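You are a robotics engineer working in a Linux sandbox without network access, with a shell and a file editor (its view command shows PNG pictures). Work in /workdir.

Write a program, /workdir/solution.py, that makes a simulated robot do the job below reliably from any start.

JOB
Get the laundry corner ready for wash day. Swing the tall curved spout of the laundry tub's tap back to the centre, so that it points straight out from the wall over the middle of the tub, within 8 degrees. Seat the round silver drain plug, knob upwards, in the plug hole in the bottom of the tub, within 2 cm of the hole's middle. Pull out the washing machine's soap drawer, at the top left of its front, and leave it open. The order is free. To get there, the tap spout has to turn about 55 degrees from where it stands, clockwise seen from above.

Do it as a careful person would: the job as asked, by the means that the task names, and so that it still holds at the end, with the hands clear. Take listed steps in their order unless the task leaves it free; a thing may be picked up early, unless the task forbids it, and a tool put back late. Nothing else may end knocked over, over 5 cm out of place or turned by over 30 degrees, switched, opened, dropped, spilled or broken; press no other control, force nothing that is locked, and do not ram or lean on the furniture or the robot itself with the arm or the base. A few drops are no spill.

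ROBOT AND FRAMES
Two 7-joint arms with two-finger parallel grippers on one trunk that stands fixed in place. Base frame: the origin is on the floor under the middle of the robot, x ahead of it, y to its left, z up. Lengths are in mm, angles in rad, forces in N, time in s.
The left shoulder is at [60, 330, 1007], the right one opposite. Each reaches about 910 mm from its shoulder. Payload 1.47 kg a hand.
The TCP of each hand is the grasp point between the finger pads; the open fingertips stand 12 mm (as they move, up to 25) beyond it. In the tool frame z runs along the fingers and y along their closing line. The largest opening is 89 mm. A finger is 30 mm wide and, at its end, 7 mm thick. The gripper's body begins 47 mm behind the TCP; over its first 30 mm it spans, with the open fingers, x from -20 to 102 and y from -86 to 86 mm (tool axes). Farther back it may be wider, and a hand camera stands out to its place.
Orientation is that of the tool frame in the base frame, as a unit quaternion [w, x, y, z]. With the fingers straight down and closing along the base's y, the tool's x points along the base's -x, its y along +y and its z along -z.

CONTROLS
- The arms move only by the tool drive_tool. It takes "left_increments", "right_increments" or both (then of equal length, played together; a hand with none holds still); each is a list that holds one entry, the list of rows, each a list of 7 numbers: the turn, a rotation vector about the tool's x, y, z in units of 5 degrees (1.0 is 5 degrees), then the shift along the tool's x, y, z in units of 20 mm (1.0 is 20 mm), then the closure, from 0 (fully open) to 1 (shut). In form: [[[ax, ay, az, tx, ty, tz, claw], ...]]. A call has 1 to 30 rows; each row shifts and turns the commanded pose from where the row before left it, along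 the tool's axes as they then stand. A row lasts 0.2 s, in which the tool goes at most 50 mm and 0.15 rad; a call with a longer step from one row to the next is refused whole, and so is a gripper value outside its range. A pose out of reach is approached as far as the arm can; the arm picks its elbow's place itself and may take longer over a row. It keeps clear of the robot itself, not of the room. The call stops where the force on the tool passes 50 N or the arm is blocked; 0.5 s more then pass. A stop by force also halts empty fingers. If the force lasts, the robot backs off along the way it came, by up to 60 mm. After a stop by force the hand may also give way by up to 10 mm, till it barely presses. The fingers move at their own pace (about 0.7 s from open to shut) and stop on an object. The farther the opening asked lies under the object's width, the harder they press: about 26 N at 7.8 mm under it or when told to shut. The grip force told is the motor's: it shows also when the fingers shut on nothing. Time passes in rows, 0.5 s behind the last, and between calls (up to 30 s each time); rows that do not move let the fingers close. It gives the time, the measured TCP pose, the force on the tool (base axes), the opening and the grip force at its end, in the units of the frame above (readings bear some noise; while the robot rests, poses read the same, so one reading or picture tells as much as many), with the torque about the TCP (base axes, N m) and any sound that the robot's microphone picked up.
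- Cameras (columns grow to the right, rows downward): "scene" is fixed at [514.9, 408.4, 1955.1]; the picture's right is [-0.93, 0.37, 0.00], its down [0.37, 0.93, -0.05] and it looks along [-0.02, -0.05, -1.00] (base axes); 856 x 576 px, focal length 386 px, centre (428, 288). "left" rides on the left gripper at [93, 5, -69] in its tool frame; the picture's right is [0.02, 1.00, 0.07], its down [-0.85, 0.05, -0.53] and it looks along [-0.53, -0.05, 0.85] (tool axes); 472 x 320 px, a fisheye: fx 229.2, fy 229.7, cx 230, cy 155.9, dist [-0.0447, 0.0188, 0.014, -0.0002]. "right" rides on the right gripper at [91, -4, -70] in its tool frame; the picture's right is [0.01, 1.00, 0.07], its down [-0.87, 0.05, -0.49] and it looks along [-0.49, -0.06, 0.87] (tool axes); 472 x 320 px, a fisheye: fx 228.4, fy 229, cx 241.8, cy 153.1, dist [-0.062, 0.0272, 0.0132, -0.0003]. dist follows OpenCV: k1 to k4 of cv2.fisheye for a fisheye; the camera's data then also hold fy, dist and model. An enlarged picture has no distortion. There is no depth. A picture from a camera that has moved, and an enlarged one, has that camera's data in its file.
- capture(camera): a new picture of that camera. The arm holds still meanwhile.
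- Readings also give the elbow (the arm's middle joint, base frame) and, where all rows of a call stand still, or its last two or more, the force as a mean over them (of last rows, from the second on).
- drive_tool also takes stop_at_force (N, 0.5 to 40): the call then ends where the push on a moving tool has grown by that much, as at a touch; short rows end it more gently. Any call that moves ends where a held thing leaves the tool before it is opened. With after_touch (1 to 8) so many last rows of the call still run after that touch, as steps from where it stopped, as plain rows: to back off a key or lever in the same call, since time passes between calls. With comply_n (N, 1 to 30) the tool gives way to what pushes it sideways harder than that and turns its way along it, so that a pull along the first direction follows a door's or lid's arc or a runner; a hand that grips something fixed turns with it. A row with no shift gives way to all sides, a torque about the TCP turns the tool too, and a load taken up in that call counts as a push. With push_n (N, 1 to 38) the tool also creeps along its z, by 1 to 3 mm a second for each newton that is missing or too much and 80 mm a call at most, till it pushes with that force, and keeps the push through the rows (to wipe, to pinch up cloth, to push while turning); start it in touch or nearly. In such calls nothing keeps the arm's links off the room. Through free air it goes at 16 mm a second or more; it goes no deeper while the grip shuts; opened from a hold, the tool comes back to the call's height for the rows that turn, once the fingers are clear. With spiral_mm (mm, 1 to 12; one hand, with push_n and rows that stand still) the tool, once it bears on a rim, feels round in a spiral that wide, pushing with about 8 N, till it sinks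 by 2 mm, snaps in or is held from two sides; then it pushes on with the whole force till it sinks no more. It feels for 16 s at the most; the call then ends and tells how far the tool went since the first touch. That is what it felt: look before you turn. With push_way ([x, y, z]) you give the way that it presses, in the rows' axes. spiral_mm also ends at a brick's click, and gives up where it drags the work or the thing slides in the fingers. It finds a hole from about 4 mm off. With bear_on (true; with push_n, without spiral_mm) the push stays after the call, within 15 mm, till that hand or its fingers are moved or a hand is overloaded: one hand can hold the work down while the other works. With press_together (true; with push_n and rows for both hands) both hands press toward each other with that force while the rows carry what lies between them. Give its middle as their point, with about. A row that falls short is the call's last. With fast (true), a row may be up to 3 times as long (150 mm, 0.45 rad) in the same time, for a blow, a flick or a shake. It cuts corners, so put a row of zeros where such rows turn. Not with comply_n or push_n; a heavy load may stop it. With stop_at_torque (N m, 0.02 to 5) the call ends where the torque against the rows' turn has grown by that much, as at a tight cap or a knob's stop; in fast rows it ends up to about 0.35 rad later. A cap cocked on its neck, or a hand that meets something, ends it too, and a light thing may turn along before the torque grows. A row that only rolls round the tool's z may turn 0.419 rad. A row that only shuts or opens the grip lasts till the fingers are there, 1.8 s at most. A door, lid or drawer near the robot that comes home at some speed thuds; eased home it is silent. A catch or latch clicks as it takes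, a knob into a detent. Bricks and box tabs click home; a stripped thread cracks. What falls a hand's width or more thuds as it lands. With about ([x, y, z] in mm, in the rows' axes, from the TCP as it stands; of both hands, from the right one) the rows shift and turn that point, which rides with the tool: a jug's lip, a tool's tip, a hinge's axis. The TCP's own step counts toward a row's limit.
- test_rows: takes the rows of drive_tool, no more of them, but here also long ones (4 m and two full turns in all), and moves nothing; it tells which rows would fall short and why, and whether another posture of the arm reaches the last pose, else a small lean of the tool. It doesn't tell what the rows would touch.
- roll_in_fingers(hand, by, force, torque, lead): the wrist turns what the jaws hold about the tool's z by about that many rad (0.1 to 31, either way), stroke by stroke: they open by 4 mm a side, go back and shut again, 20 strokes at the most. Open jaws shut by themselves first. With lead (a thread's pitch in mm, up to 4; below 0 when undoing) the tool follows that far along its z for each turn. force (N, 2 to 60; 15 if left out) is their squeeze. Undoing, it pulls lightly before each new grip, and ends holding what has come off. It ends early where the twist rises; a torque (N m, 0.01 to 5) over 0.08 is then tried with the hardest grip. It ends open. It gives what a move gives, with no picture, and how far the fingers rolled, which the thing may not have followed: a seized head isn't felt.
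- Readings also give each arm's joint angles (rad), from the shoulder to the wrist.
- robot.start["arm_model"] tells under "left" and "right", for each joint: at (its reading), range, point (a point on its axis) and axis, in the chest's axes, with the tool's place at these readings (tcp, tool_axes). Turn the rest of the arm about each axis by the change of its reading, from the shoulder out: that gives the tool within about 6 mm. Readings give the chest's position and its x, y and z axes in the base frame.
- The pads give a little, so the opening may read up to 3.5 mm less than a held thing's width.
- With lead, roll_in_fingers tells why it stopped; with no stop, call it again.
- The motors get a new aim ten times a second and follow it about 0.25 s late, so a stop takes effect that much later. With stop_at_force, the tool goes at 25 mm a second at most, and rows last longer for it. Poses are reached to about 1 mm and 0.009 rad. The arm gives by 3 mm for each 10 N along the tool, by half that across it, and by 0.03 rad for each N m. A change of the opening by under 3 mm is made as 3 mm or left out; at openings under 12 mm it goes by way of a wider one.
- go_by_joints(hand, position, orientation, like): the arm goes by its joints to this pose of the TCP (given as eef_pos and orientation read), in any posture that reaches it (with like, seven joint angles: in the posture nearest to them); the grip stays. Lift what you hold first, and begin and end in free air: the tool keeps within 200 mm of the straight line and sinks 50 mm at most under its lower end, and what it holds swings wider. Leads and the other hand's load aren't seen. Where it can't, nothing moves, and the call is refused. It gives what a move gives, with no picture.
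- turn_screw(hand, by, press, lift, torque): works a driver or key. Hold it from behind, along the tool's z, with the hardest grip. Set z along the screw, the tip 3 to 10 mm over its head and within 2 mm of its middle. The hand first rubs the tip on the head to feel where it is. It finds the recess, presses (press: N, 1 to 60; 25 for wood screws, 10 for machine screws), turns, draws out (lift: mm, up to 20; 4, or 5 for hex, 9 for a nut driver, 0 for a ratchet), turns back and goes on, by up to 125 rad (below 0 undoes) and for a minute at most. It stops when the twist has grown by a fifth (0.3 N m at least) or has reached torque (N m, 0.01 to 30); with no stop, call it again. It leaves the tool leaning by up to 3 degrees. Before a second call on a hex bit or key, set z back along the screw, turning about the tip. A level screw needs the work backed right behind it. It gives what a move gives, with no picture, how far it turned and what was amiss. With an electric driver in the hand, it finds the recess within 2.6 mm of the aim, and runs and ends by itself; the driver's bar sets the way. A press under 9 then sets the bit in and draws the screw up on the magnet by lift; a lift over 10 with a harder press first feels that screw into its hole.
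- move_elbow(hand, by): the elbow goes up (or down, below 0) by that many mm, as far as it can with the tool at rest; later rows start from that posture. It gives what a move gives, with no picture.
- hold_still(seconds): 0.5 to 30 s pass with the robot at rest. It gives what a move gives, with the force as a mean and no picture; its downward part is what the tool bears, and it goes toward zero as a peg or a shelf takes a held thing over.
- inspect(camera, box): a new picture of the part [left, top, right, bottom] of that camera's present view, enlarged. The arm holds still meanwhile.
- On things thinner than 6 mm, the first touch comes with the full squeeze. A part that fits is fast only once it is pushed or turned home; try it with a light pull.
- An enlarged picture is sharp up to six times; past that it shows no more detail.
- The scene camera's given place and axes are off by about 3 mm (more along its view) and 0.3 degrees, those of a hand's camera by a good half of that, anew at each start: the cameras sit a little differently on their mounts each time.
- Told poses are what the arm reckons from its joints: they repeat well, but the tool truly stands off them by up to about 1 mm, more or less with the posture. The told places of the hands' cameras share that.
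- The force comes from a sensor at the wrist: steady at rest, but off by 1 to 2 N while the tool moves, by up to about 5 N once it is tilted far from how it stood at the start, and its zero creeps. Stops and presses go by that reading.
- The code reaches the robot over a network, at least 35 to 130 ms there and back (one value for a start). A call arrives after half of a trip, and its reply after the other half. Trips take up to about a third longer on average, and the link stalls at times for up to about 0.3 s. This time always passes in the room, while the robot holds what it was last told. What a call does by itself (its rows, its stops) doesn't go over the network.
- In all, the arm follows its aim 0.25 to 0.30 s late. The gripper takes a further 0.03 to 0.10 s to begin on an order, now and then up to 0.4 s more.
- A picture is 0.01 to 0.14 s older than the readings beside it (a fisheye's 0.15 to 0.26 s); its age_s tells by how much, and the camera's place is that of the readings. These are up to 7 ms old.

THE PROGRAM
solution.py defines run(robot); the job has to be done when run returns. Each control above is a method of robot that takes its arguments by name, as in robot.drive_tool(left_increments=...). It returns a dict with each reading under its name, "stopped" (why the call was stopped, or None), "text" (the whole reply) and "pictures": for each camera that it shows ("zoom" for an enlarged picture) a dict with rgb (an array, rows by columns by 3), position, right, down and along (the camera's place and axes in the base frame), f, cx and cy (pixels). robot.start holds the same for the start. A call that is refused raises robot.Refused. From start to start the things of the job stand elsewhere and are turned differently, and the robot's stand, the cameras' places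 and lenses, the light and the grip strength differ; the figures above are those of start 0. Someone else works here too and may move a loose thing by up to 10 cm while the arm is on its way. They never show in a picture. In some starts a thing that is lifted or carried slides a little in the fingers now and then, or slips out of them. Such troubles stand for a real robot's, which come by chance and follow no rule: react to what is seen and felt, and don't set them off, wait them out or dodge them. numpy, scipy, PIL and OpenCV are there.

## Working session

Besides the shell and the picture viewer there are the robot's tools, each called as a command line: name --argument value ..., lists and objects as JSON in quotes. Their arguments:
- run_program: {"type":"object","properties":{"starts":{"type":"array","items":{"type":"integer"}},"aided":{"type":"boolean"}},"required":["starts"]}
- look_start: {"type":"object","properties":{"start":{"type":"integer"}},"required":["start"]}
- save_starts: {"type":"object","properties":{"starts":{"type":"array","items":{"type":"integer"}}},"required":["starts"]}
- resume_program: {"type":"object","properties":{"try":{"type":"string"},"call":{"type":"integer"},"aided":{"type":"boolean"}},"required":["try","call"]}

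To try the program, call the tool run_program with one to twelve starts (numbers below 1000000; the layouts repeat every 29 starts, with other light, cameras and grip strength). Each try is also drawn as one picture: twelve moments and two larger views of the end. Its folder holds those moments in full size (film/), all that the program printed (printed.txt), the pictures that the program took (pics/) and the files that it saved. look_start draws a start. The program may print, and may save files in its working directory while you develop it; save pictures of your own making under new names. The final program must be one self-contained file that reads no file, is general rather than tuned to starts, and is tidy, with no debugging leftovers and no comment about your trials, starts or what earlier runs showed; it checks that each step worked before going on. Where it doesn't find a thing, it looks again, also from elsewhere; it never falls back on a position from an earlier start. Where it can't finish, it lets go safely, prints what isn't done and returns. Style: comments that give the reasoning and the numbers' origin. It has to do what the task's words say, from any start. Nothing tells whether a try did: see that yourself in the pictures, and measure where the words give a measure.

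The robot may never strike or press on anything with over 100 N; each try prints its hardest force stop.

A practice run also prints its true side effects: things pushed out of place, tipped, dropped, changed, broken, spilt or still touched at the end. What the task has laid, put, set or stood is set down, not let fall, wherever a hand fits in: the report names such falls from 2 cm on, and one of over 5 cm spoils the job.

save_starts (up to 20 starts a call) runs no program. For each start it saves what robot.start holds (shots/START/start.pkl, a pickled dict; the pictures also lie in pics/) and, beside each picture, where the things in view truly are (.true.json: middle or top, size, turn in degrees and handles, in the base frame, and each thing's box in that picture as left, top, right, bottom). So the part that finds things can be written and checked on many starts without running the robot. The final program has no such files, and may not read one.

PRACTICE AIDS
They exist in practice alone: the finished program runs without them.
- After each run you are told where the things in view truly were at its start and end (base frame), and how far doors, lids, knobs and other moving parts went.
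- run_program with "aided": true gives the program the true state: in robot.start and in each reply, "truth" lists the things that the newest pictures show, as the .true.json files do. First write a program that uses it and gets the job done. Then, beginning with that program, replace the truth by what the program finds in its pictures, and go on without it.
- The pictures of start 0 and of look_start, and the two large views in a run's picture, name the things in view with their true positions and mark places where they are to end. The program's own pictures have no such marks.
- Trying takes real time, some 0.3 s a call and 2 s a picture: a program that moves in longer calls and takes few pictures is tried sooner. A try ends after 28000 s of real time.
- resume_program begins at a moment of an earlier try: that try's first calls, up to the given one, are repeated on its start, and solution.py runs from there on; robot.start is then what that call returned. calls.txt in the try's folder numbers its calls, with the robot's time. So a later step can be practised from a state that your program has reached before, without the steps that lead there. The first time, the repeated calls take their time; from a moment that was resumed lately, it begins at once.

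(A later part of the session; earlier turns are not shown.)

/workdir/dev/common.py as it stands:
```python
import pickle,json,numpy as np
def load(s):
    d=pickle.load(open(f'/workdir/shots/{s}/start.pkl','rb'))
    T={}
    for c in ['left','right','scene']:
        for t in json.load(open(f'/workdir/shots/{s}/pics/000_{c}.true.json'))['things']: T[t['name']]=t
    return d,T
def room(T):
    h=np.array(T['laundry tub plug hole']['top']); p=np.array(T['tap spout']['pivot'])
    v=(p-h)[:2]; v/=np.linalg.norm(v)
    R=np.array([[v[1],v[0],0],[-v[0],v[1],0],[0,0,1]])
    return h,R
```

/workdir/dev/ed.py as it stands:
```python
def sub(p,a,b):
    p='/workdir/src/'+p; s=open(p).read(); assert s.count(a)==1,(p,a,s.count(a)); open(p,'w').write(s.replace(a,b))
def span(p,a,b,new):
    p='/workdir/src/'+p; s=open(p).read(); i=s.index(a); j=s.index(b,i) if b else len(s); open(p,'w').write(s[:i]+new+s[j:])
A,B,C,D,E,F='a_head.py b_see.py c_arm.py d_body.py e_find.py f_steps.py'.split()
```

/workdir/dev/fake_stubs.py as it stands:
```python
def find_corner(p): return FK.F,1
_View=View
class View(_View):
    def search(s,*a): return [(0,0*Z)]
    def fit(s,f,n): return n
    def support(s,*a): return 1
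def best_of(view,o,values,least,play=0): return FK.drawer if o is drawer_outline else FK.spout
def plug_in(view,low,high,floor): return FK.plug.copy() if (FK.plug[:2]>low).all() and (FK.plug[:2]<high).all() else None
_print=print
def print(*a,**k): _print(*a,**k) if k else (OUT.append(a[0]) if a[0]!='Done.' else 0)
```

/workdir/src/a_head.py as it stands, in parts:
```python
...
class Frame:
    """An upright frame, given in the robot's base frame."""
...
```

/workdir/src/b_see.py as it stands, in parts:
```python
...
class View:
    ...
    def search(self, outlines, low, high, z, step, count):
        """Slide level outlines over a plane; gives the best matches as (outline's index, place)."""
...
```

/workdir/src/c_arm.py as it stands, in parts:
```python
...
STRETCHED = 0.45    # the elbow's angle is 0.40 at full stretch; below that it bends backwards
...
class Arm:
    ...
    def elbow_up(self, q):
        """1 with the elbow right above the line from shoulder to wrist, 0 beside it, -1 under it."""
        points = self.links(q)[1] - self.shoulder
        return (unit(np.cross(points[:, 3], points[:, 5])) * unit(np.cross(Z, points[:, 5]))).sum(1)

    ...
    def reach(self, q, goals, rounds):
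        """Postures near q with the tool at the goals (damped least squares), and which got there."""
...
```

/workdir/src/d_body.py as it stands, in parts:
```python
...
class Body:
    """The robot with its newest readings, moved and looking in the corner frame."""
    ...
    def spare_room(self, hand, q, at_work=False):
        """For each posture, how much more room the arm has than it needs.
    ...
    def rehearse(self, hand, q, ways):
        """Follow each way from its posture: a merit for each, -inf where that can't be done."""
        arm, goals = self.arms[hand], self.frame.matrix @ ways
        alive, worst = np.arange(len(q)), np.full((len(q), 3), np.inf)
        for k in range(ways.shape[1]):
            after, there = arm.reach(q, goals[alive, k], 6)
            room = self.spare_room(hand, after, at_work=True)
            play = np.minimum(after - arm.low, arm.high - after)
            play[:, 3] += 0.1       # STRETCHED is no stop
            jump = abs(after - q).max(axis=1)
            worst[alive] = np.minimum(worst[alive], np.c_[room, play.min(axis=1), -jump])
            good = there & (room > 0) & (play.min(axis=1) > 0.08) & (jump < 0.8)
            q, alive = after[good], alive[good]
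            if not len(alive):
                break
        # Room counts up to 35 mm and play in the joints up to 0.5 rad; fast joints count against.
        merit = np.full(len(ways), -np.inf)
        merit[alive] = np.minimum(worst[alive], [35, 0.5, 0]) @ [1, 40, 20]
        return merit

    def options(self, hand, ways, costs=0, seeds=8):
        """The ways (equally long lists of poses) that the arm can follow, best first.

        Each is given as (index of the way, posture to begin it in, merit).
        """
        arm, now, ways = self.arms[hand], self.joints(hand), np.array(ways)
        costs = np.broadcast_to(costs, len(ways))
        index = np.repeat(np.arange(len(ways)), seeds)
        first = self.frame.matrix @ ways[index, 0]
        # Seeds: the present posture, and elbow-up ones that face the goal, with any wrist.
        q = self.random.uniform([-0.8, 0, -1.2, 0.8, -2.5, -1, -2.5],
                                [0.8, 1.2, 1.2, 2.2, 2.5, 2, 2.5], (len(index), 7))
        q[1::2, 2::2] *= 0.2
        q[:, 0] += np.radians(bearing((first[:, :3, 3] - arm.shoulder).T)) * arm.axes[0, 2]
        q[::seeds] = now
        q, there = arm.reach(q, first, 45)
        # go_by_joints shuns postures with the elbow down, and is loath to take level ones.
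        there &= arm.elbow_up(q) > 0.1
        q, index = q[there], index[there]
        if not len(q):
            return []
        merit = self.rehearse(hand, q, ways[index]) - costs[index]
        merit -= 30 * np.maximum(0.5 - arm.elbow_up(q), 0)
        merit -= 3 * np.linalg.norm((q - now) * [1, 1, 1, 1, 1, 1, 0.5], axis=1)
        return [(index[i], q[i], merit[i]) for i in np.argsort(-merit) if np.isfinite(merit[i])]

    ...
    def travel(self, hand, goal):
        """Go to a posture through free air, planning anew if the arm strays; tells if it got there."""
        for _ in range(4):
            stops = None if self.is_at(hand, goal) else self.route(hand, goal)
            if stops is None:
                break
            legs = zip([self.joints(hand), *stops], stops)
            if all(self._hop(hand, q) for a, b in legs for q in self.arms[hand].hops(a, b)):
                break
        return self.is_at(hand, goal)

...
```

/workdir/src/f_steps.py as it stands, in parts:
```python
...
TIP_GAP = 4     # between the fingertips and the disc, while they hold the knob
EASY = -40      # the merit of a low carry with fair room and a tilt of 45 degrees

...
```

run_program --starts '[133,134,135,136,137,138,139,140,141,142,146,148]'

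```text
start 133: the program ran to its end; ended at 160 s after 81 calls; force stops 0; side effects: none; picture: runs/019_start133/film.png
truly, at the start (base frame, mm): tap spout middle [675.0, 792.0, 1138.0], turned to 55.0 degrees (shut 0.0, open 60.0); plug middle [847.0, 65.0, 871.0], turned 31.0 degrees; laundry tub plug hole top [456.0, 701.0, 558.0], turned -52.0 degrees; washing machine soap drawer middle [608.0, 154.0, 777.0], slid to 27.1 (shut 0.0, open 200.0)
truly, at the end (base frame, mm): tap spout middle [609.0, 822.0, 1138.0], turned to -0.5 degrees (shut 0.0, open 60.0); plug middle [457.0, 703.0, 571.0], turned 67.0 degrees; laundry tub plug hole top [456.0, 701.0, 558.0], turned -52.0 degrees; washing machine soap drawer middle [484.0, 56.0, 777.0], slid to 184.5 (shut 0.0, open 200.0)
truly, parts that move: tap spout turns from 0 (shut) to 60 (open) degrees: 55 at the start, -0.5 to 55 on the way, -0.5 at the end; washing machine soap drawer slides from 0 (shut) to 200 (open) mm: 27.1 at the start, 27 to 185.2 on the way, 184.5 at the end; cold tap turns from 0 (shut) to 85 (open) degrees: 0 at the start, 0 to 0 on the way, 0 at the end; hot tap turns from 0 (shut) to 85 (open) degrees: 0 at the start, 0 to 0 on the way, 0 at the end; washing machine program dial turns from 0 (shut) to 315 (open) degrees: 0 at the start, 0 to 0 on the way, 0 at the end; washer water valve turns from 0 (shut) to 90 (open) degrees: 0 at the start, 0 to 0 on the way, 0 at the end; washing machine power button slides from 0 (shut) to 2 (open) mm: -0 at the start, -0 to -0 on the way, -0 at the end; washing machine door turns from 0 (shut) to 130 (open) degrees: 0 at the start, 0 to 0 on the way, 0 at the end
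Done.

start 134: the program ran to its end; ended at 134 s after 72 calls; force stops 0; side effects: none; picture: runs/019_start134/film.png
truly, at the start (base frame, mm): tap spout middle [525.0, 921.0, 1121.0], turned to 55.0 degrees (shut 0.0, open 60.0); plug middle [733.0, 217.0, 854.0], turned 4.0 degrees; laundry tub plug hole top [325.0, 795.0, 541.0], turned -42.0 degrees; washing machine soap drawer middle [570.0, 283.0, 760.0], slid to 25.0 (shut 0.0, open 200.0)
truly, at the end (base frame, mm): tap spout middle [454.0, 940.0, 1121.0], turned to -1.0 degrees (shut 0.0, open 60.0); plug middle [324.0, 796.0, 554.0], turned -6.0 degrees; laundry tub plug hole top [325.0, 795.0, 541.0], turned -42.0 degrees; washing machine soap drawer middle [461.0, 161.0, 760.0], slid to 188.7 (shut 0.0, open 200.0)
truly, parts that move: tap spout turns from 0 (shut) to 60 (open) degrees: 55 at the start, -1 to 55 on the way, -1 at the end; washing machine soap drawer slides from 0 (shut) to 200 (open) mm: 25 at the start, 24.3 to 188.7 on the way, 188.7 at the end; hot tap turns from 0 (shut) to 85 (open) degrees: 0 at the start, 0 to 0 on the way, 0 at the end; cold tap turns from 0 (shut) to 85 (open) degrees: 0 at the start, 0 to 0 on the way, 0 at the end; washing machine program dial turns from 0 (shut) to 315 (open) degrees: 0 at the start, 0 to 0 on the way, 0 at the end; washing machine power button slides from 0 (shut) to 2 (open) mm: -0 at the start, -0 to -0 on the way, -0 at the end; washing machine start button slides from 0 (shut) to 2 (open) mm: -0 at the start, -0 to -0 on the way, -0 at the end; washing machine door turns from 0 (shut) to 130 (open) degrees: 0 at the start, 0 to 0 on the way, 0 at the end
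Done.

start 135: the program ran to its end; ended at 148 s after 76 calls; force stops 0; side effects: none; picture: runs/019_start135/film.png
truly, at the start (base frame, mm): tap spout middle [693.0, 731.0, 1126.0], turned to 55.0 degrees (shut 0.0, open 60.0); plug middle [582.0, 141.0, 860.0], turned -157.0 degrees; laundry tub plug hole top [477.0, 635.0, 546.0], turned -50.0 degrees; washing machine soap drawer middle [663.0, 109.0, 766.0], slid to 0.0 (shut 0.0, open 200.0)
truly, at the end (base frame, mm): tap spout middle [627.0, 759.0, 1126.0], turned to 0.2 degrees (shut 0.0, open 60.0); plug middle [476.0, 635.0, 560.0], turned -147.0 degrees; laundry tub plug hole top [477.0, 635.0, 546.0], turned -50.0 degrees; washing machine soap drawer middle [518.0, -11.0, 766.0], slid to 188.2 (shut 0.0, open 200.0)
truly, parts that move: tap spout turns from 0 (shut) to 60 (open) degrees: 55 at the start, 0.2 to 55 on the way, 0.2 at the end; washing machine soap drawer slides from 0 (shut) to 200 (open) mm: 0 at the start, 0 to 188.2 on the way, 188.2 at the end; cold tap turns from 0 (shut) to 85 (open) degrees: 0 at the start, 0 to 0 on the way, 0 at the end; hot tap turns from 0 (shut) to 85 (open) degrees: 0 at the start, 0 to 0 on the way, 0 at the end; washing machine program dial turns from 0 (shut) to 315 (open) degrees: 0 at the start, 0 to 0 on the way, 0 at the end; washing machine door turns from 0 (shut) to 130 (open) degrees: 0 at the start, 0 to 0 on the way, 0 at the end
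Done.

start 136: the program ran to its end; ended at 139 s after 72 calls; force stops 0; side effects: none; picture: runs/019_start136/film.png
truly, at the start (base frame, mm): tap spout middle [573.0, 850.0, 1132.0], turned to 55.0 degrees (shut 0.0, open 60.0); plug middle [602.0, 226.0, 866.0], turned -138.0 degrees; laundry tub plug hole top [378.0, 717.0, 552.0], turned -40.0 degrees; washing machine soap drawer middle [657.0, 233.0, 772.0], slid to 0.0 (shut 0.0, open 200.0)
truly, at the end (base frame, mm): tap spout middle [503.0, 866.0, 1132.0], turned to -0.3 degrees (shut 0.0, open 60.0); plug middle [378.0, 718.0, 566.0], turned -121.0 degrees; laundry tub plug hole top [378.0, 717.0, 552.0], turned -40.0 degrees; washing machine soap drawer middle [538.0, 91.0, 772.0], slid to 184.6 (shut 0.0, open 200.0)
truly, parts that move: tap spout turns from 0 (shut) to 60 (open) degrees: 55 at the start, -0.3 to 55 on the way, -0.3 at the end; washing machine soap drawer slides from 0 (shut) to 200 (open) mm: 0 at the start, 0 to 185.6 on the way, 184.6 at the end; cold tap turns from 0 (shut) to 85 (open) degrees: 0 at the start, 0 to 0 on the way, 0 at the end; hot tap turns from 0 (shut) to 85 (open) degrees: 0 at the start, 0 to 0 on the way, 0 at the end; washing machine program dial turns from 0 (shut) to 315 (open) degrees: 0 at the start, 0 to 0 on the way, 0 at the end; washing machine power button slides from 0 (shut) to 2 (open) mm: -0 at the start, -0 to -0 on the way, -0 at the end; washing machine door turns from 0 (shut) to 130 (open) degrees: 0 at the start, 0 to 0 on the way, 0 at the end; washing machine start button slides from 0 (shut) to 2 (open) mm: -0 at the start, -0 to -0 on the way, -0 at the end
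Done.

start 137: the program ran to its end; ended at 205 s after 114 calls; force stops 0; side effects: none; picture: runs/019_start137/film.png
truly, at the start (base frame, mm): tap spout middle [722.0, 740.0, 1132.0], turned to 55.0 degrees (shut 0.0, open 60.0); plug middle [759.0, 183.0, 865.0], turned 158.0 degrees; laundry tub plug hole top [509.0, 636.0, 552.0], turned -48.0 degrees; washing machine soap drawer middle [715.0, 117.0, 771.0], slid to 0.0 (shut 0.0, open 200.0); service area breaker middle [-108.0, 535.0, 1430.0], turned to 28.0 degrees (shut -28.0, open 28.0)
truly, at the end (base frame, mm): tap spout middle [654.0, 765.0, 1132.0], turned to -0.3 degrees (shut 0.0, open 60.0); plug middle [510.0, 639.0, 565.0], turned 158.0 degrees; laundry tub plug hole top [509.0, 636.0, 552.0], turned -48.0 degrees; washing machine soap drawer middle [577.0, -5.0, 771.0], slid to 183.5 (shut 0.0, open 200.0); service area breaker middle [-108.0, 535.0, 1430.0], turned to 28.0 degrees (shut -28.0, open 28.0)
truly, parts that move: tap spout turns from 0 (shut) to 60 (open) degrees: 55 at the start, -0.3 to 55 on the way, -0.3 at the end; washing machine soap drawer slides from 0 (shut) to 200 (open) mm: 0 at the start, 0 to 184.2 on the way, 183.5 at the end; service area breaker turns from -28 (shut) to 28 (open) degrees: 28 at the start, 28 to 28 on the way, 28 at the end; cold tap turns from 0 (shut) to 85 (open) degrees: 0 at the start, 0 to 0 on the way, 0 at the end; hot tap turns from 0 (shut) to 85 (open) degrees: 0 at the start, 0 to 0 on the way, 0 at the end; washing machine program dial turns from 0 (shut) to 315 (open) degrees: 0 at the start, 0 to 0 on the way, 0 at the end; washing machine power button slides from 0 (shut) to 2 (open) mm: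 -0 at the start, -0 to -0 on the way, -0 at the end; washing machine door turns from 0 (shut) to 130 (open) degrees: 0 at the start, 0 to 0 on the way, 0 at the end
seat_plug: the plug slipped out of the fingers
seat_plug: the plug slipped out of the fingers
Done.

start 138: the program ran to its end; ended at 141 s after 68 calls; force stops 0; side effects: none; picture: runs/019_start138/film.png
truly, at the start (base frame, mm): tap spout middle [709.0, 735.0, 1136.0], turned to 55.0 degrees (shut 0.0, open 60.0); plug middle [709.0, 103.0, 869.0], turned 155.0 degrees; laundry tub plug hole top [495.0, 635.0, 556.0], turned -49.0 degrees; washing machine soap drawer middle [691.0, 112.0, 775.0], slid to 0.0 (shut 0.0, open 200.0); fuse box cover middle [-180.0, 470.0, 1412.0], turned to -0.0 degrees (shut 0.0, open 100.0)
truly, at the end (base frame, mm): tap spout middle [642.0, 761.0, 1136.0], turned to 0.5 degrees (shut 0.0, open 60.0); plug middle [493.0, 637.0, 569.0], turned 169.0 degrees; laundry tub plug hole top [495.0, 635.0, 556.0], turned -49.0 degrees; washing machine soap drawer middle [553.0, -6.0, 775.0], slid to 181.8 (shut 0.0, open 200.0); cold tap middle [743.0, 764.0, 936.0], turned to 0.0 degrees (shut 0.0, open 85.0); hot tap middle [660.0, 861.0, 936.0], turned to 0.0 degrees (shut 0.0, open 85.0); scrubbing brush middle [903.0, 241.0, 897.0], turned -57.0 degrees
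truly, parts that move: tap spout turns from 0 (shut) to 60 (open) degrees: 55 at the start, 0.5 to 55 on the way, 0.5 at the end; washing machine soap drawer slides from 0 (shut) to 200 (open) mm: 0 at the start, 0 to 183.3 on the way, 181.8 at the end; fuse box cover turns from 0 (shut) to 100 (open) degrees: -0 at the start, -0 to -0 on the way, -0 at the end; hot tap turns from 0 (shut) to 85 (open) degrees: 0 at the start, 0 to 0 on the way, 0 at the end; cold tap turns from 0 (shut) to 85 (open) degrees: 0 at the start, 0 to 0 on the way, 0 at the end; washing machine program dial turns from 0 (shut) to 315 (open) degrees: 0 at the start, 0 to 0 on the way, 0 at the end; washing machine door turns from 0 (shut) to 130 (open) degrees: 0 at the start, 0 to 0 on the way, 0 at the end; washing machine power button slides from 0 (shut) to 2 (open) mm: -0 at the start, -0 to -0 on the way, -0 at the end
centre_spout: the left arm finds no clear way to its rest
Done.

start 139: the program ran to its end; ended at 133 s after 75 calls; force stops 0; side effects: none; picture: runs/019_start139/film.png
truly, at the start (base frame, mm): tap spout middle [779.0, 684.0, 1130.0], turned to 55.0 degrees (shut 0.0, open 60.0); plug middle [766.0, 74.0, 864.0], turned 115.0 degrees; laundry tub plug hole top [562.0, 590.0, 550.0], turned -51.0 degrees; washing machine soap drawer middle [720.0, 41.0, 770.0], slid to 32.5 (shut 0.0, open 200.0); fuse box cover middle [-116.0, 442.0, 1407.0], turned to -0.0 degrees (shut 0.0, open 100.0)
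truly, at the end (base frame, mm): tap spout middle [712.0, 713.0, 1130.0], turned to -0.6 degrees (shut 0.0, open 60.0); plug middle [560.0, 591.0, 564.0], turned 115.0 degrees; laundry tub plug hole top [562.0, 590.0, 550.0], turned -51.0 degrees; washing machine soap drawer middle [599.0, -57.0, 770.0], slid to 188.1 (shut 0.0, open 200.0); fuse box cover middle [-116.0, 442.0, 1407.0], turned to -0.0 degrees (shut 0.0, open 100.0)
truly, parts that move: tap spout turns from 0 (shut) to 60 (open) degrees: 55 at the start, -0.6 to 55 on the way, -0.6 at the end; washing machine soap drawer slides from 0 (shut) to 200 (open) mm: 32.5 at the start, 32.5 to 188.8 on the way, 188.1 at the end; fuse box cover turns from 0 (shut) to 100 (open) degrees: -0 at the start, -0 to -0 on the way, -0 at the end; cold tap turns from 0 (shut) to 85 (open) degrees: 0 at the start, 0 to 0 on the way, 0 at the end; hot tap turns from 0 (shut) to 85 (open) degrees: 0 at the start, 0 to 0 on the way, 0 at the end; washing machine program dial turns from 0 (shut) to 315 (open) degrees: 0 at the start, 0 to 0 on the way, 0 at the end; washing machine power button slides from 0 (shut) to 2 (open) mm: -0 at the start, -0 to -0 on the way, -0 at the end; washing machine door turns from 0 (shut) to 130 (open) degrees: 0 at the start, 0 to 0 on the way, 0 at the end
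Done.

start 140: the program ran to its end; ended at 124 s after 64 calls; force stops 0; side effects: none; picture: runs/019_start140/film.png
truly, at the start (base frame, mm): tap spout middle [615.0, 810.0, 1124.0], turned to 55.0 degrees (shut 0.0, open 60.0); plug middle [797.0, 432.0, 857.0], turned 28.0 degrees; laundry tub plug hole top [411.0, 692.0, 544.0], turned -44.0 degrees; washing machine soap drawer middle [631.0, 166.0, 763.0], slid to 32.2 (shut 0.0, open 200.0)
truly, at the end (base frame, mm): tap spout middle [546.0, 831.0, 1124.0], turned to 0.1 degrees (shut 0.0, open 60.0); plug middle [413.0, 692.0, 557.0], turned 19.0 degrees; laundry tub plug hole top [411.0, 692.0, 544.0], turned -44.0 degrees; washing machine soap drawer middle [521.0, 53.0, 763.0], slid to 189.3 (shut 0.0, open 200.0)
truly, parts that move: tap spout turns from 0 (shut) to 60 (open) degrees: 55 at the start, 0.1 to 55 on the way, 0.1 at the end; washing machine soap drawer slides from 0 (shut) to 200 (open) mm: 32.2 at the start, 31.2 to 189.3 on the way, 189.3 at the end; cold tap turns from 0 (shut) to 85 (open) degrees: 0 at the start, 0 to 0 on the way, 0 at the end; hot tap turns from 0 (shut) to 85 (open) degrees: 0 at the start, 0 to 0 on the way, 0 at the end; washing machine program dial turns from 0 (shut) to 315 (open) degrees: 0 at the start, 0 to 0 on the way, 0 at the end; washing machine power button slides from 0 (shut) to 2 (open) mm: -0 at the start, -0 to -0 on the way, -0 at the end; washing machine door turns from 0 (shut) to 130 (open) degrees: 0 at the start, 0 to 0 on the way, 0 at the end
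Done.

start 141: the program ran to its end; ended at 149 s after 77 calls; force stops 0; side effects: none; picture: runs/019_start141/film.png
truly, at the start (base frame, mm): tap spout middle [652.0, 758.0, 1124.0], turned to 55.0 degrees (shut 0.0, open 60.0); plug middle [774.0, -6.0, 857.0], turned -55.0 degrees; laundry tub plug hole top [446.0, 642.0, 544.0], turned -45.0 degrees; washing machine soap drawer middle [663.0, 117.0, 763.0], slid to 26.1 (shut 0.0, open 200.0)
truly, at the end (base frame, mm): tap spout middle [583.0, 780.0, 1124.0], turned to 0.1 degrees (shut 0.0, open 60.0); plug middle [446.0, 642.0, 558.0], turned -34.0 degrees; laundry tub plug hole top [446.0, 642.0, 544.0], turned -45.0 degrees; washing machine soap drawer middle [546.0, 0.0, 763.0], slid to 191.7 (shut 0.0, open 200.0)
truly, parts that move: tap spout turns from 0 (shut) to 60 (open) degrees: 55 at the start, 0.1 to 55 on the way, 0.1 at the end; washing machine soap drawer slides from 0 (shut) to 200 (open) mm: 26.1 at the start, 25.6 to 191.7 on the way, 191.7 at the end; hot tap turns from 0 (shut) to 85 (open) degrees: 0 at the start, 0 to 0 on the way, 0 at the end; cold tap turns from 0 (shut) to 85 (open) degrees: 0 at the start, 0 to 0 on the way, 0 at the end; washing machine program dial turns from 0 (shut) to 315 (open) degrees: 0 at the start, 0 to 0 on the way, 0 at the end; washing machine power button slides from 0 (shut) to 2 (open) mm: -0 at the start, -0 to -0 on the way, -0 at the end; washing machine start button slides from 0 (shut) to 2 (open) mm: -0 at the start, -0 to -0 on the way, -0 at the end; washing machine door turns from 0 (shut) to 130 (open) degrees: 0 at the start, 0 to 0 on the way, 0 at the end
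Done.

start 142: the program ran to its end; ended at 154 s after 78 calls; force stops 0; side effects: none; picture: runs/019_start142/film.png
truly, at the start (base frame, mm): tap spout middle [611.0, 849.0, 1121.0], turned to 55.0 degrees (shut 0.0, open 60.0); plug middle [839.0, 79.0, 855.0], turned -7.0 degrees; laundry tub plug hole top [420.0, 710.0, 541.0], turned -38.0 degrees; washing machine soap drawer middle [692.0, 208.0, 761.0], slid to 34.3 (shut 0.0, open 200.0); fuse box cover middle [-210.0, 420.0, 1398.0], turned to -0.0 degrees (shut 0.0, open 100.0)
truly, at the end (base frame, mm): tap spout middle [543.0, 861.0, 1121.0], turned to 2.3 degrees (shut 0.0, open 60.0); plug middle [422.0, 706.0, 555.0], turned -32.0 degrees; laundry tub plug hole top [420.0, 710.0, 541.0], turned -38.0 degrees; washing machine soap drawer middle [595.0, 85.0, 761.0], slid to 190.3 (shut 0.0, open 200.0)
truly, parts that move: tap spout turns from 0 (shut) to 60 (open) degrees: 55 at the start, 2.1 to 55 on the way, 2.3 at the end; washing machine soap drawer slides from 0 (shut) to 200 (open) mm: 34.3 at the start, 32.2 to 190.3 on the way, 190.3 at the end; fuse box cover turns from 0 (shut) to 100 (open) degrees: -0 at the start, -0 to -0 on the way, -0 at the end; hot tap turns from 0 (shut) to 85 (open) degrees: 0 at the start, 0 to 0 on the way, 0 at the end; cold tap turns from 0 (shut) to 85 (open) degrees: 0 at the start, 0 to 0 on the way, 0 at the end; washing machine program dial turns from 0 (shut) to 315 (open) degrees: 0 at the start, 0 to 0 on the way, 0 at the end; washing machine power button slides from 0 (shut) to 2 (open) mm: -0 at the start, -0 to -0 on the way, -0 at the end; washing machine door turns from 0 (shut) to 130 (open) degrees: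 0 at the start, 0 to 0 on the way, 0 at the end
Done.

start 146: the program ran to its end; ended at 159 s after 88 calls; force stops 0; side effects: none; picture: runs/019_start146/film.png
truly, at the start (base frame, mm): tap spout middle [762.0, 696.0, 1132.0], turned to 55.0 degrees (shut 0.0, open 60.0); plug middle [828.0, -80.0, 865.0], turned 37.0 degrees; laundry tub plug hole top [546.0, 600.0, 552.0], turned -50.0 degrees; washing machine soap drawer middle [732.0, 73.0, 772.0], slid to 0.0 (shut 0.0, open 200.0); fuse box cover middle [-132.0, 448.0, 1409.0], turned to -0.0 degrees (shut 0.0, open 100.0)
truly, at the end (base frame, mm): tap spout middle [696.0, 723.0, 1132.0], turned to 0.7 degrees (shut 0.0, open 60.0); plug middle [546.0, 601.0, 566.0], turned 63.0 degrees; laundry tub plug hole top [546.0, 600.0, 552.0], turned -50.0 degrees; washing machine soap drawer middle [584.0, -49.0, 772.0], slid to 191.7 (shut 0.0, open 200.0); fuse box cover middle [-132.0, 448.0, 1409.0], turned to -0.0 degrees (shut 0.0, open 100.0)
truly, parts that move: tap spout turns from 0 (shut) to 60 (open) degrees: 55 at the start, 0.6 to 55 on the way, 0.7 at the end; washing machine soap drawer slides from 0 (shut) to 200 (open) mm: 0 at the start, 0 to 191.8 on the way, 191.7 at the end; fuse box cover turns from 0 (shut) to 100 (open) degrees: -0 at the start, -0 to -0 on the way, -0 at the end; cold tap turns from 0 (shut) to 85 (open) degrees: 0 at the start, 0 to 0 on the way, 0 at the end; hot tap turns from 0 (shut) to 85 (open) degrees: 0 at the start, 0 to 0 on the way, 0 at the end; washing machine program dial turns from 0 (shut) to 315 (open) degrees: 0 at the start, 0 to 0 on the way, 0 at the end; washing machine power button slides from 0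 (shut) to 2 (open) mm: -0 at the start, -0 to -0 on the way, -0 at the end; washing machine start button slides from 0 (shut) to 2 (open) mm: -0 at the start, -0 to -0 on the way, -0 at the end
Done.

start 148: the program ran to its end; ended at 128 s after 66 calls; force stops 0; side effects: none; picture: runs/019_start148/film.png
truly, at the start (base frame, mm): tap spout middle [56.0, 1062.0, 1126.0], turned to 55.0 degrees (shut 0.0, open 60.0); plug middle [687.0, 685.0, 859.0], turned 20.0 degrees; laundry tub plug hole top [-24.0, 840.0, 546.0], turned -4.0 degrees; washing machine soap drawer middle [484.0, 585.0, 765.0], slid to 27.4 (shut 0.0, open 200.0)
truly, at the end (base frame, mm): tap spout middle [-10.0, 1034.0, 1126.0], turned to 0.4 degrees (shut 0.0, open 60.0); plug middle [-24.0, 842.0, 559.0], turned 43.0 degrees; laundry tub plug hole top [-24.0, 840.0, 546.0], turned -4.0 degrees; washing machine soap drawer middle [473.0, 427.0, 765.0], slid to 185.5 (shut 0.0, open 200.0)
truly, parts that move: tap spout turns from 0 (shut) to 60 (open) degrees: 55 at the start, 0.4 to 55.1 on the way, 0.4 at the end; washing machine soap drawer slides from 0 (shut) to 200 (open) mm: 27.4 at the start, 27.4 to 185.5 on the way, 185.5 at the end; cold tap turns from 0 (shut) to 85 (open) degrees: 0 at the start, 0 to 0 on the way, 0 at the end; hot tap turns from 0 (shut) to 85 (open) degrees: 0 at the start, 0 to 0 on the way, 0 at the end; washing machine program dial turns from 0 (shut) to 315 (open) degrees: 0 at the start, 0 to 0 on the way, 0 at the end; washing machine door turns from 0 (shut) to 130 (open) degrees: 0 at the start, 0 to 0 on the way, 0 at the end; washing machine power button slides from 0 (shut) to 2 (open) mm: -0 at the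 start, -0 to -0 on the way, -0 at the end
Done.
```

```bash
cd /workdir; python3 dev/sm.py '019*' | sed 's/\[ 466 -213 300\]/R/'; grep -A22 'spout style' runs/019_start138/log.txt | tr -s ' ' | cut -c1-330
```

```text
019_start133 (8.0, '#70') Cright R [79 60 19 45] -35|f-6.3|s-2.7|Cleft [138 0 17 45] 31|f-6.3|s-2.9|S (-40, 0, 1) 34|Dright ledge 190 (30, 0, 1) 34
019_start134 (6.8, '#59') Cleft [ -7 0 -10 45] 27|f-1.7|s0.8|S (-40, 0, 1) 33|Dright ledge 190 (30, 0, 1) 31
019_start135 (3.7, '#47') Cleft [91 0 15 45] 31|Cleft [90 0 17 45] 31|f-5.6|s-1.7|S (0, 15, 1) 34|Dright ledge 190 (15, 0, -1) 22
019_start136 (13.9, '#60') Cleft [110 0 -20 45] 31|Cleft [91 0 19 45] 31|f-7.7|s-3.7|S (0, 15, 1) 38|Dright ledge 190 (0, 0, 1) 27
019_start137 (13.4, '#99') Cleft [17 7 6 45] 21|Cleft [ 57 22 -34 45] 0|f-7.2|SLIP#30 row 4|Cleft [ 57 22 -34 45] 0|f-7.4|SLIP#47 row 4|Cleft [56 22 6 45] 2|f-7.3|s-3.7|S (-30, 15, 1) 31|Dright ledge 190 (0, 0, -1) 29
019_start138 (18.4, '#57') Cleft [-10 7 14 45] 22|f-10.6|s-6.3|S (0, 0, 1) 29|Dright ledge 190 (15, 0, 1) 23
019_start139 (14.4, '#59') Cleft [51 14 7 45] 11|f-9.8|s3.7|S (-30, 15, 1) 28|Dright ledge 190 (0, 0, -1) 42
019_start140 (5.5, '#49') Cleft [92 14 -2 45] 3|f-3.3|s0.6|S (0, 15, 1) 38|Dright ledge 190 (15, 0, -1) 40
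019_start141 (5.2, '#64') Cleft [ 20 22 -16 45] 2|Cleft [22 32 22 45] -13|f-4.4|s-0.6|S (0, 15, 1) 36|Dright ledge 190 (15, 0, -1) 41
019_start142 (7.0, '#48') Cleft [20 32 24 45] -8|Cleft [ 24 22 -20 45] 5|f-2.|s11.2|S (-20, 15, 1) 32|Dright ledge 190 (0, 0, 1) 41
019_start146 (11.4, '#71') Cright R [89 32 17 45] -2|f-8.7|s-5.3|Cleft [130 0 9 45] 31|f-9.3|s-5.4|S (-40, 15, 1) 28|Dright ledge 190 (0, 0, 1) 23
019_start148 (8.0, '#51') Cleft [54 7 30 45] 13|f-6.|s5.9|S (20, 15, 1) 36|Dleft ledge 190 (0, 0, -1) 46
spout style left 0.00 (0, 0, 1) 29.51
 #33 go_by l t 63.20 p [ 468. 652.9 1257.8] F [ 0.2 -0.2 0. ] w 88.80 q [-0.3 0. -0.2 1.3 -0.2 1.5 -1.1] dq 0.10
 #34 go_by l t 65.50 p [ 749.5 305.6 1289.2] F [0.3 0. 0.2] w 88.80 q [ 0.4 0.4 -0.3 0.9 -0.3 1.2 0.1] dq 0.07
 #35 go_by l t 68.00 p [ 765.1 474. 1117.1] F [0.4 0.1 0.4] w 88.80 q [ 0.4 0.9 -0.9 0.9 -0.3 1.2 0.8] dq 0.01
 #36 go_by l t 69.60 p [ 726.6 554.3 1108.1] F [ 0.6 -0.4 0. ] w 88.80 q [ 0.5 1.3 -1.3 0.9 -0.4 1.3 1.6] dq 0.04
 #37 drive l t 75.00 p [ 720.6 614. 1108.1] F [ 0.6 -0.3 0.2] w 88.80 q [ 0.4 1.2 -1.3 1. -0.4 1.2 1.6] 
 #38 drive l t 76.90 p [ 720.5 614.1 1108.1] F [ 0.2 -0.5 0.1] w 22.80 q [ 0.4 1.2 -1.3 1. -0.4 1.2 1.6] 
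 #39 drive l t 82.30 p [ 551.2 680.6 1108.1] F [3.6 0. 1. ] w 22.80 q [ 0.5 1.6 -1.9 2.3 -0.3 -1.2 1.8] 
 #40 drive l t 83.90 p [ 550.4 680.8 1107.9] F [0.7 0. 0.1] w 49.50 q [ 0.5 1.6 -1.9 2.3 -0.3 -1.2 1.8] 
 #41 drive l t 85.30 p [ 504.6 640.9 1107.5] F [0.7 0.2 0.2] w 49.50 q [ 0.6 1.6 -2. 2.5 -0.4 -1.3 1.8] 
 #42 drive l t 86.90 p [ 504.8 640.9 1107.5] F [0.9 0. 0.1] w 88.50 q [ 0.6 1.6 -2. 2.5 -0.4 -1.3 1.8] 
 #43 go_by l t 90.40 p [ 513.8 620.9 1127.8] F [0.6 0.1 0.1] w 88.50 q [ 0.7 1.4 -1.9 2.5 -0.4 -1.2 1.6] dq 0.11
 #44 go_by l t 94.80 p [ 581.4 531.7 1144.9] F [ 0.9 0. -0.2] w 88.50 q [ 0.8 1.2 -1.9 2.5 -0.3 -1.3 1.2] dq 0.09
 #45 go_by l t 97.10 p [ 601.7 551.3 1133.7] F [ 0.9 0.1 -0.1] w 88.50 q [ 0.8 1.2 -1.8 2.4 -0.3 -1.3 1.1] dq 0.09
 #46 go_by l t 99.50 p [ 630.9 560.6 1048.3] F [ 0.8 -0.1 0.4] w 88.50 q [ 0.7 1.1 -1.6 2.3 -0.3 -1.1 1.1] dq 0.14
 #47 inspect {'camera': 'scene', 'box': [504, 0, 638, 202]} []
best 0.00 0.73 0.59
 #48 go_by r t 103.10 p [ 535.7 -500.8 1098.4] F [-0.1 0.4 -0.4] w 88.80 q [-0.1 -0.1 -0. 1.9 -0.5 1.2 1.4] dq 0.03
 #49 go_by r t 106.00 p [514.4 48.2 902.6] F [ 0.2 0.3 -0.4] w 88.80 q [ 0.4 0.3 0.4 2.1 -0.8 0.5 2.5] dq 0.02
 #50 inspect {'camera': 'right', 'box': [140, 0, 317, 310]} []
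best 6 0.40 0.34
drawer style right ledge 190 (15, 0, 1) 23.69
 #51 go_by r t 109.80 p [427.1 5.9 739.5] F [-0.2 -0.2 -0.5] w 88.80 q [-0. 0.7 0.5 2.1 0.7 0.7 1.9] dq 0.02
```

```bash
cd /workdir && cat > dev/t_room.py <<'EOF'
"""true-posture room and elbow_up over logged moves"""
from lib import *
class R: Refused=Exception
for run in sorted(glob.glob('/workdir/runs/'+sys.argv[1])):
    s=int(run.split('start')[1]); L=open(run+'/log.txt').read().split('\n'); R.start=load(0)[0]; b=Body(R)
    nums=lambda l:[float(x) for x in re.search(r'\[(.*?)\]',l).group(1).split()]
    b.frame=Frame(*nums([l for l in L if l.startswith('drain')][-1]),nums(L[0])[3]); b.spout=180; rec=[]
    for l in L:
        m=re.search(r'#(\d+) (\w+) (\w) .* q \[([^\]]*)\]',l)
        if m:
            h={'l':'left','r':'right'}[m[3]]; q=np.array([m[4].split()],float); b.rest[h]=q[0]
            if int(m[1])>5: rec.append((b.spare_room(h,q,True)[0],b.arms[h].elbow_up(q)[0],m[1]+m[2][0]+m[3]))
    a=min(rec); e=min(rec,key=lambda r:r[1]); print(s,'room %.0f %s elbow %.2f %s;'%(a[0],a[2],e[1],e[2]),end=' ')
EOF
cd dev; python3 t_room.py '01[679]*'
```

```text
104 room 12 25dl elbow 0.05 44dl; 12 room 5 69dr elbow 0.56 6gl; 16 room 3 44dl elbow 0.36 89dr; 2 room 13 94gr elbow 0.34 79dl; 37 room 8 102gr elbow 0.39 26gr; 4 room 22 76dr elbow 0.39 30gr; 41 room 2 105dr elbow -0.15 77dl; 77 room 37 19dl elbow 0.39 6gr; 120 room 31 22dr elbow 0.39 30gr; 121 room 11 50gl elbow 0.39 73gr; 122 room 28 45gl elbow 0.39 106gr; 123 room 26 48dr elbow 0.39 61gr; 124 room 6 117gr elbow -0.17 7gl; 125 room 38 13gl elbow 0.23 40dl; 126 room 22 44gl elbow 0.39 6gr; 127 room 35 61dr elbow 0.39 77gr; 128 room 0 57gl elbow 0.12 61dl; 129 room 19 90gl elbow 0.39 6gr; 130 room 20 76gr elbow 0.39 88gr; 131 room 17 48gl elbow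 0.25 8gl; 133 room -12 16dr elbow 0.69 75gr; 134 room 39 57dr elbow 0.34 8gl; 135 room 5 66dr elbow 0.63 61dr; 136 room 18 58dr elbow 0.64 64gr; 137 room 10 86gl elbow 0.49 78gl; 138 room 29 55dr elbow -0.14 39dl; 139 room 25 16dl elbow 0.48 51gr; 140 room 41 15dl elbow 0.65 47dr; 141 room 39 71gr elbow 0.57 60gr; 142 room 37 53gl elbow 0.48 45gl; 146 room 21 73dr elbow 0.49 51gl; 148 room 50 19dl elbow 0.83 60gr; 
```

```bash
cd /workdir && python3 - <<'EOF'
exec(open('dev/ed.py').read())
span(D,"        alive, worst = np.arange","    def options(",'''        alive, worst = np.arange(len(q)), np.full((len(q), 4), np.inf)
        for k in range(ways.shape[1]):
            after, there = arm.reach(q, goals[alive, k], 6)
            room = self.spare_room(hand, after, at_work=True)
            play = np.minimum(after - arm.low, arm.high - after)
            play[:, 3] += 0.1       # STRETCHED is no stop
            play, jump = play.min(axis=1), abs(after - q).max(axis=1)
            elbow = arm.elbow_up(after)     # go_by_joints shuns postures with the elbow down
            worst[alive] = np.minimum(worst[alive], np.c_[room, play, elbow, -jump])
            good = there & (room > 0) & (play > 0.08) & (elbow > 0.1) & (jump < 0.8)
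            q, alive = after[good], alive[good]
            if not len(alive):
                break
        # Room counts up to 35 mm, play in the joints up to 0.5 rad and the elbow's rise up to
        # 30 degrees; fast joints count against.
        merit = np.full(len(ways), -np.inf)
        merit[alive] = np.minimum(worst[alive], [35, 0.5, 0.5, 0]) @ [1, 40, 30, 20]
        return merit

''')
sub(D,"""        # go_by_joints shuns postures with the elbow down, and is loath to take level ones.
        there &= arm.elbow_up(q) > 0.1
""","")
sub(D,"""        merit -= 30 * np.maximum(0.5 - arm.elbow_up(q), 0)
""","")
sub(D,"        for _ in range(4):\n            stops","        for _ in range(12):\n            stops")
sub(F,"EASY = -40 ","EASY = -25 ")
EOF
export OMP_NUM_THREADS=1; (python3 dev/fake.py 0 > dev/f0.txt 2>&1 &  python3 dev/fake.py 1 > dev/f1.txt 2>&1; wait); cat dev/f0.txt dev/f1.txt | sed 's/\[ 466 -213 300\]/R/; s/\[0 0 0\] //; s/right/r/g; s/left/l/g; s/, / /g' | cut -c1-200
```

```text
0 -46 ok 9s 29 24 l [48 14 1 45] 28|l 0 (-20 15 1) 48|r ledge 190 (15 0 -1) 54
2 -89 ok 10s 29 26 r R [113  0 12 45] 22|l [22 7 3 45] 31|l 0 (-60 30 1) 29|r ledge 87 (-75 0 -1) 11|r panel 190 (0 0 -1) 36
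4 -49 ok 11s 33 24 r R [ 65 32 -14 45] 13|l [92 0 16 45] 46|l 0 (10 0 1) 46|r ledge 190 (15 0 -1) 38
6 -50 ok 9s 28 25 l [53 32 91 45] 5|l 0 (-50 0 1) 40|r ledge 190 (15 0 -1) 38
8 -41 ok 6s 26 21 l [66 14 -3 45] 25|l 0 (0 15 1) 52|r ledge 190 (0 0 -1) 40
10 -38 ok 7s 23 20 l [ 94 22 18 115] -13|l 0 (10 15 1) 52|r ledge 190 (15 0 -1) 37
12 -39 ok 18s 41 35 l [ -6  0 10 115] 22|l 0 (-10 0 1) 50|r ledge 87 (45 0 1) 15|r panel 150 (20 0 1) 27
14 -41 ok 6s 29 23 l [72 14 18 45] -8|l 0 (10 0 1) 50|r ledge 190 (0 0 1) 39
16 -92 ok 11s 32 28 r R [213  0  8 45] 31|l [20 14 1 45] 14|l 0 (-60 15 1) 27|r ledge 87 (-75 0 -1) 10|r panel 190 (0 0 -1) 33
18 -42 ok 7s 26 25 l [ 28 22 -17 45] 20|l 0 (0 15 1) 54|r ledge 190 (15 0 -1) 55
20 -40 ok 8s 25 20 l [109  0 -19 45] 47|l 0 (0 15 1) 52|r ledge 190 (15 0 -1) 55
22 -49 ok 8s 30 22 l [50 7 14 45] 38|l 0 (0 0 1) 43|r ledge 190 (15 0 -1) 55
24 -44 ok 7s 25 22 l [92 14 -2 45] 16|l 0 (0 15 1) 53|r ledge 190 (15 0 -1) 38
26 -38 ok 7s 29 25 l [21 32 24 45] 4|l 0 (0 15 1) 45|r ledge 190 (0 0 1) 57
28 -46 ok 7s 26 23 l [21 14 -8 45] 28|l 0 (10 15 1) 52|r ledge 190 (15 0 -1) 33
32 -49 ok 5s 25 23 l [ 28 22 105 45] 10|l 0 (10 15 1) 52|r ledge 190 (30 0 1) 28
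37 -86 ok 11s 39 30 r R [77 14 3 45] 32|l [18 14 3 45] 32|l 0 (-40 15 -1) 37|r ledge 87 (60 0 1) 22|r panel 190 (0 0 1) 35
41 -84 ok 13s 39 30 r R [111  0 -4 45] 47|l [65 7 3 45] 20|l 0 (-60 15 1) 35|r ledge 87 (60 0 1) 22|r panel 190 (0 0 1) 41
51 -49 ok 7s 27 25 l [ 88  0 -19 45] 45|l 0 (0 15 1) 53|r ledge 190 (30 0 1) 48
73 -51 ok 6s 26 28 l [27 32 10 45] 1|l 0 (-50 15 1) 39|r ledge 190 (0 0 1) 57
76 -87 ok 12s 35 28 r R [138  0 -16 45] 47|l [ 40  7 -38 45] 30|l 0 (-60 15 1) 34|r ledge 87 (-75 0 -1) 11|r panel 190 (0 0 -1) 36
104 -52 ok 11s 34 26 r R [95 45 20 45] -2|l [151  0 -21 45] 46|l 0 (0 15 1) 52|r ledge 190 (30 0 1) 28
1 -50 ok 11s 32 22 r R [88 32 17 45] 13|l [150  0  9 45] 46|l 0 (-10 15 1) 42|r ledge 190 (15 0 -1) 56
3 -4 ok 7s 33 24 l [54 7 30 45] 31|l 0 (20 15 1) 50|l ledge 190 (0 0 -1) 61
5 -89 ok 15s 53 36 l [16 22 5 45] 23|l 0 (-70 15 -1) 28|r ledge 87 (60 0 1) 19|r panel 190 (0 0 1) 28
7 -46 ok 7s 30 29 l [-84  0 54 45] 38|l 0 (-40 0 1) 47|r ledge 190 (15 0 -1) 37
9 -45 ok 8s 27 24 l [96 0 12 45] 45|l 0 (10 0 1) 53|r ledge 190 (15 0 1) 35
11 -40 ok 9s 28 22 l [96 0 11 45] 47|l 0 (-10 15 1) 51|r ledge 190 (0 0 -1) 59
13 -45 ok 7s 30 24 l [-67  0 17 45] 41|l 0 (10 0 1) 53|r ledge 190 (15 0 -1) 55
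15 -51 ok 7s 33 28 l [10 14 17 45] 28|l 0 (-40 0 1) 48|r ledge 190 (15 0 -1) 36
17 -52 ok 13s 39 27 r R [79 45 19 45] -20|l [118  0 17 45] 47|l 0 (0 15 1) 48|r ledge 190 (30 0 1) 47
19 -50 ok 8s 29 22 l [110  0 16 45] 46|l 0 (0 15 1) 52|r ledge 190 (15 0 -1) 50
21 -48 ok 7s 28 26 l [17 7 6 45] 34|l 0 (-40 0 1) 45|r ledge 190 (15 0 -1) 55
23 -51 ok 7s 27 26 l [-46  0 20 45] 44|l 0 (0 15 1) 54|r ledge 190 (30 0 1) 28
25 -45 ok 7s 26 26 l [23 7 -7 45] 36|l 0 (0 15 1) 54|r ledge 190 (30 0 1) 48
27 -50 ok 7s 32 21 l [49 22 55 45] 1|l 0 (0 0 1) 45|r ledge 190 (15 0 -1) 37
31 -43 ok 9s 27 25 l [ 40 22 -27 45] 19|l 0 (0 15 1) 53|r ledge 190 (15 0 -1) 54
34 -44 ok 7s 23 21 l [148  0 19 45] 46|l 0 (0 15 1) 54|r ledge 190 (15 0 1) 53
38 -45 ok 7s 25 27 l [36 14 6 45] 30|l 0 (-40 0 1) 43|r ledge 190 (15 0 -1) 38
47 -42 ok 7s 27 26 l [27 7 -9 45] 36|l 0 (20 0 1) 56|r ledge 190 (15 0 -1) 36
52 -51 ok 7s 28 25 l [31 14 7 45] 27|l 0 (-20 15 1) 43|r ledge 190 (0 0 1) 57
74 -47 ok 8s 26 28 l [126  0 13 45] 42|l 0 (-80 0 1) 49|r ledge 190 (30 0 1) 28
83 -45 ok 7s 25 26 l [ 24 22 -15 45] 21|l 0 (0 15 1) 52|r ledge 190 (15 0 -1) 55
112 -45 ok 8s 32 23 l [ 20 22 -16 45] 14|l 0 (-10 15 1) 51|r ledge 190 (15 0 -1) 56
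```

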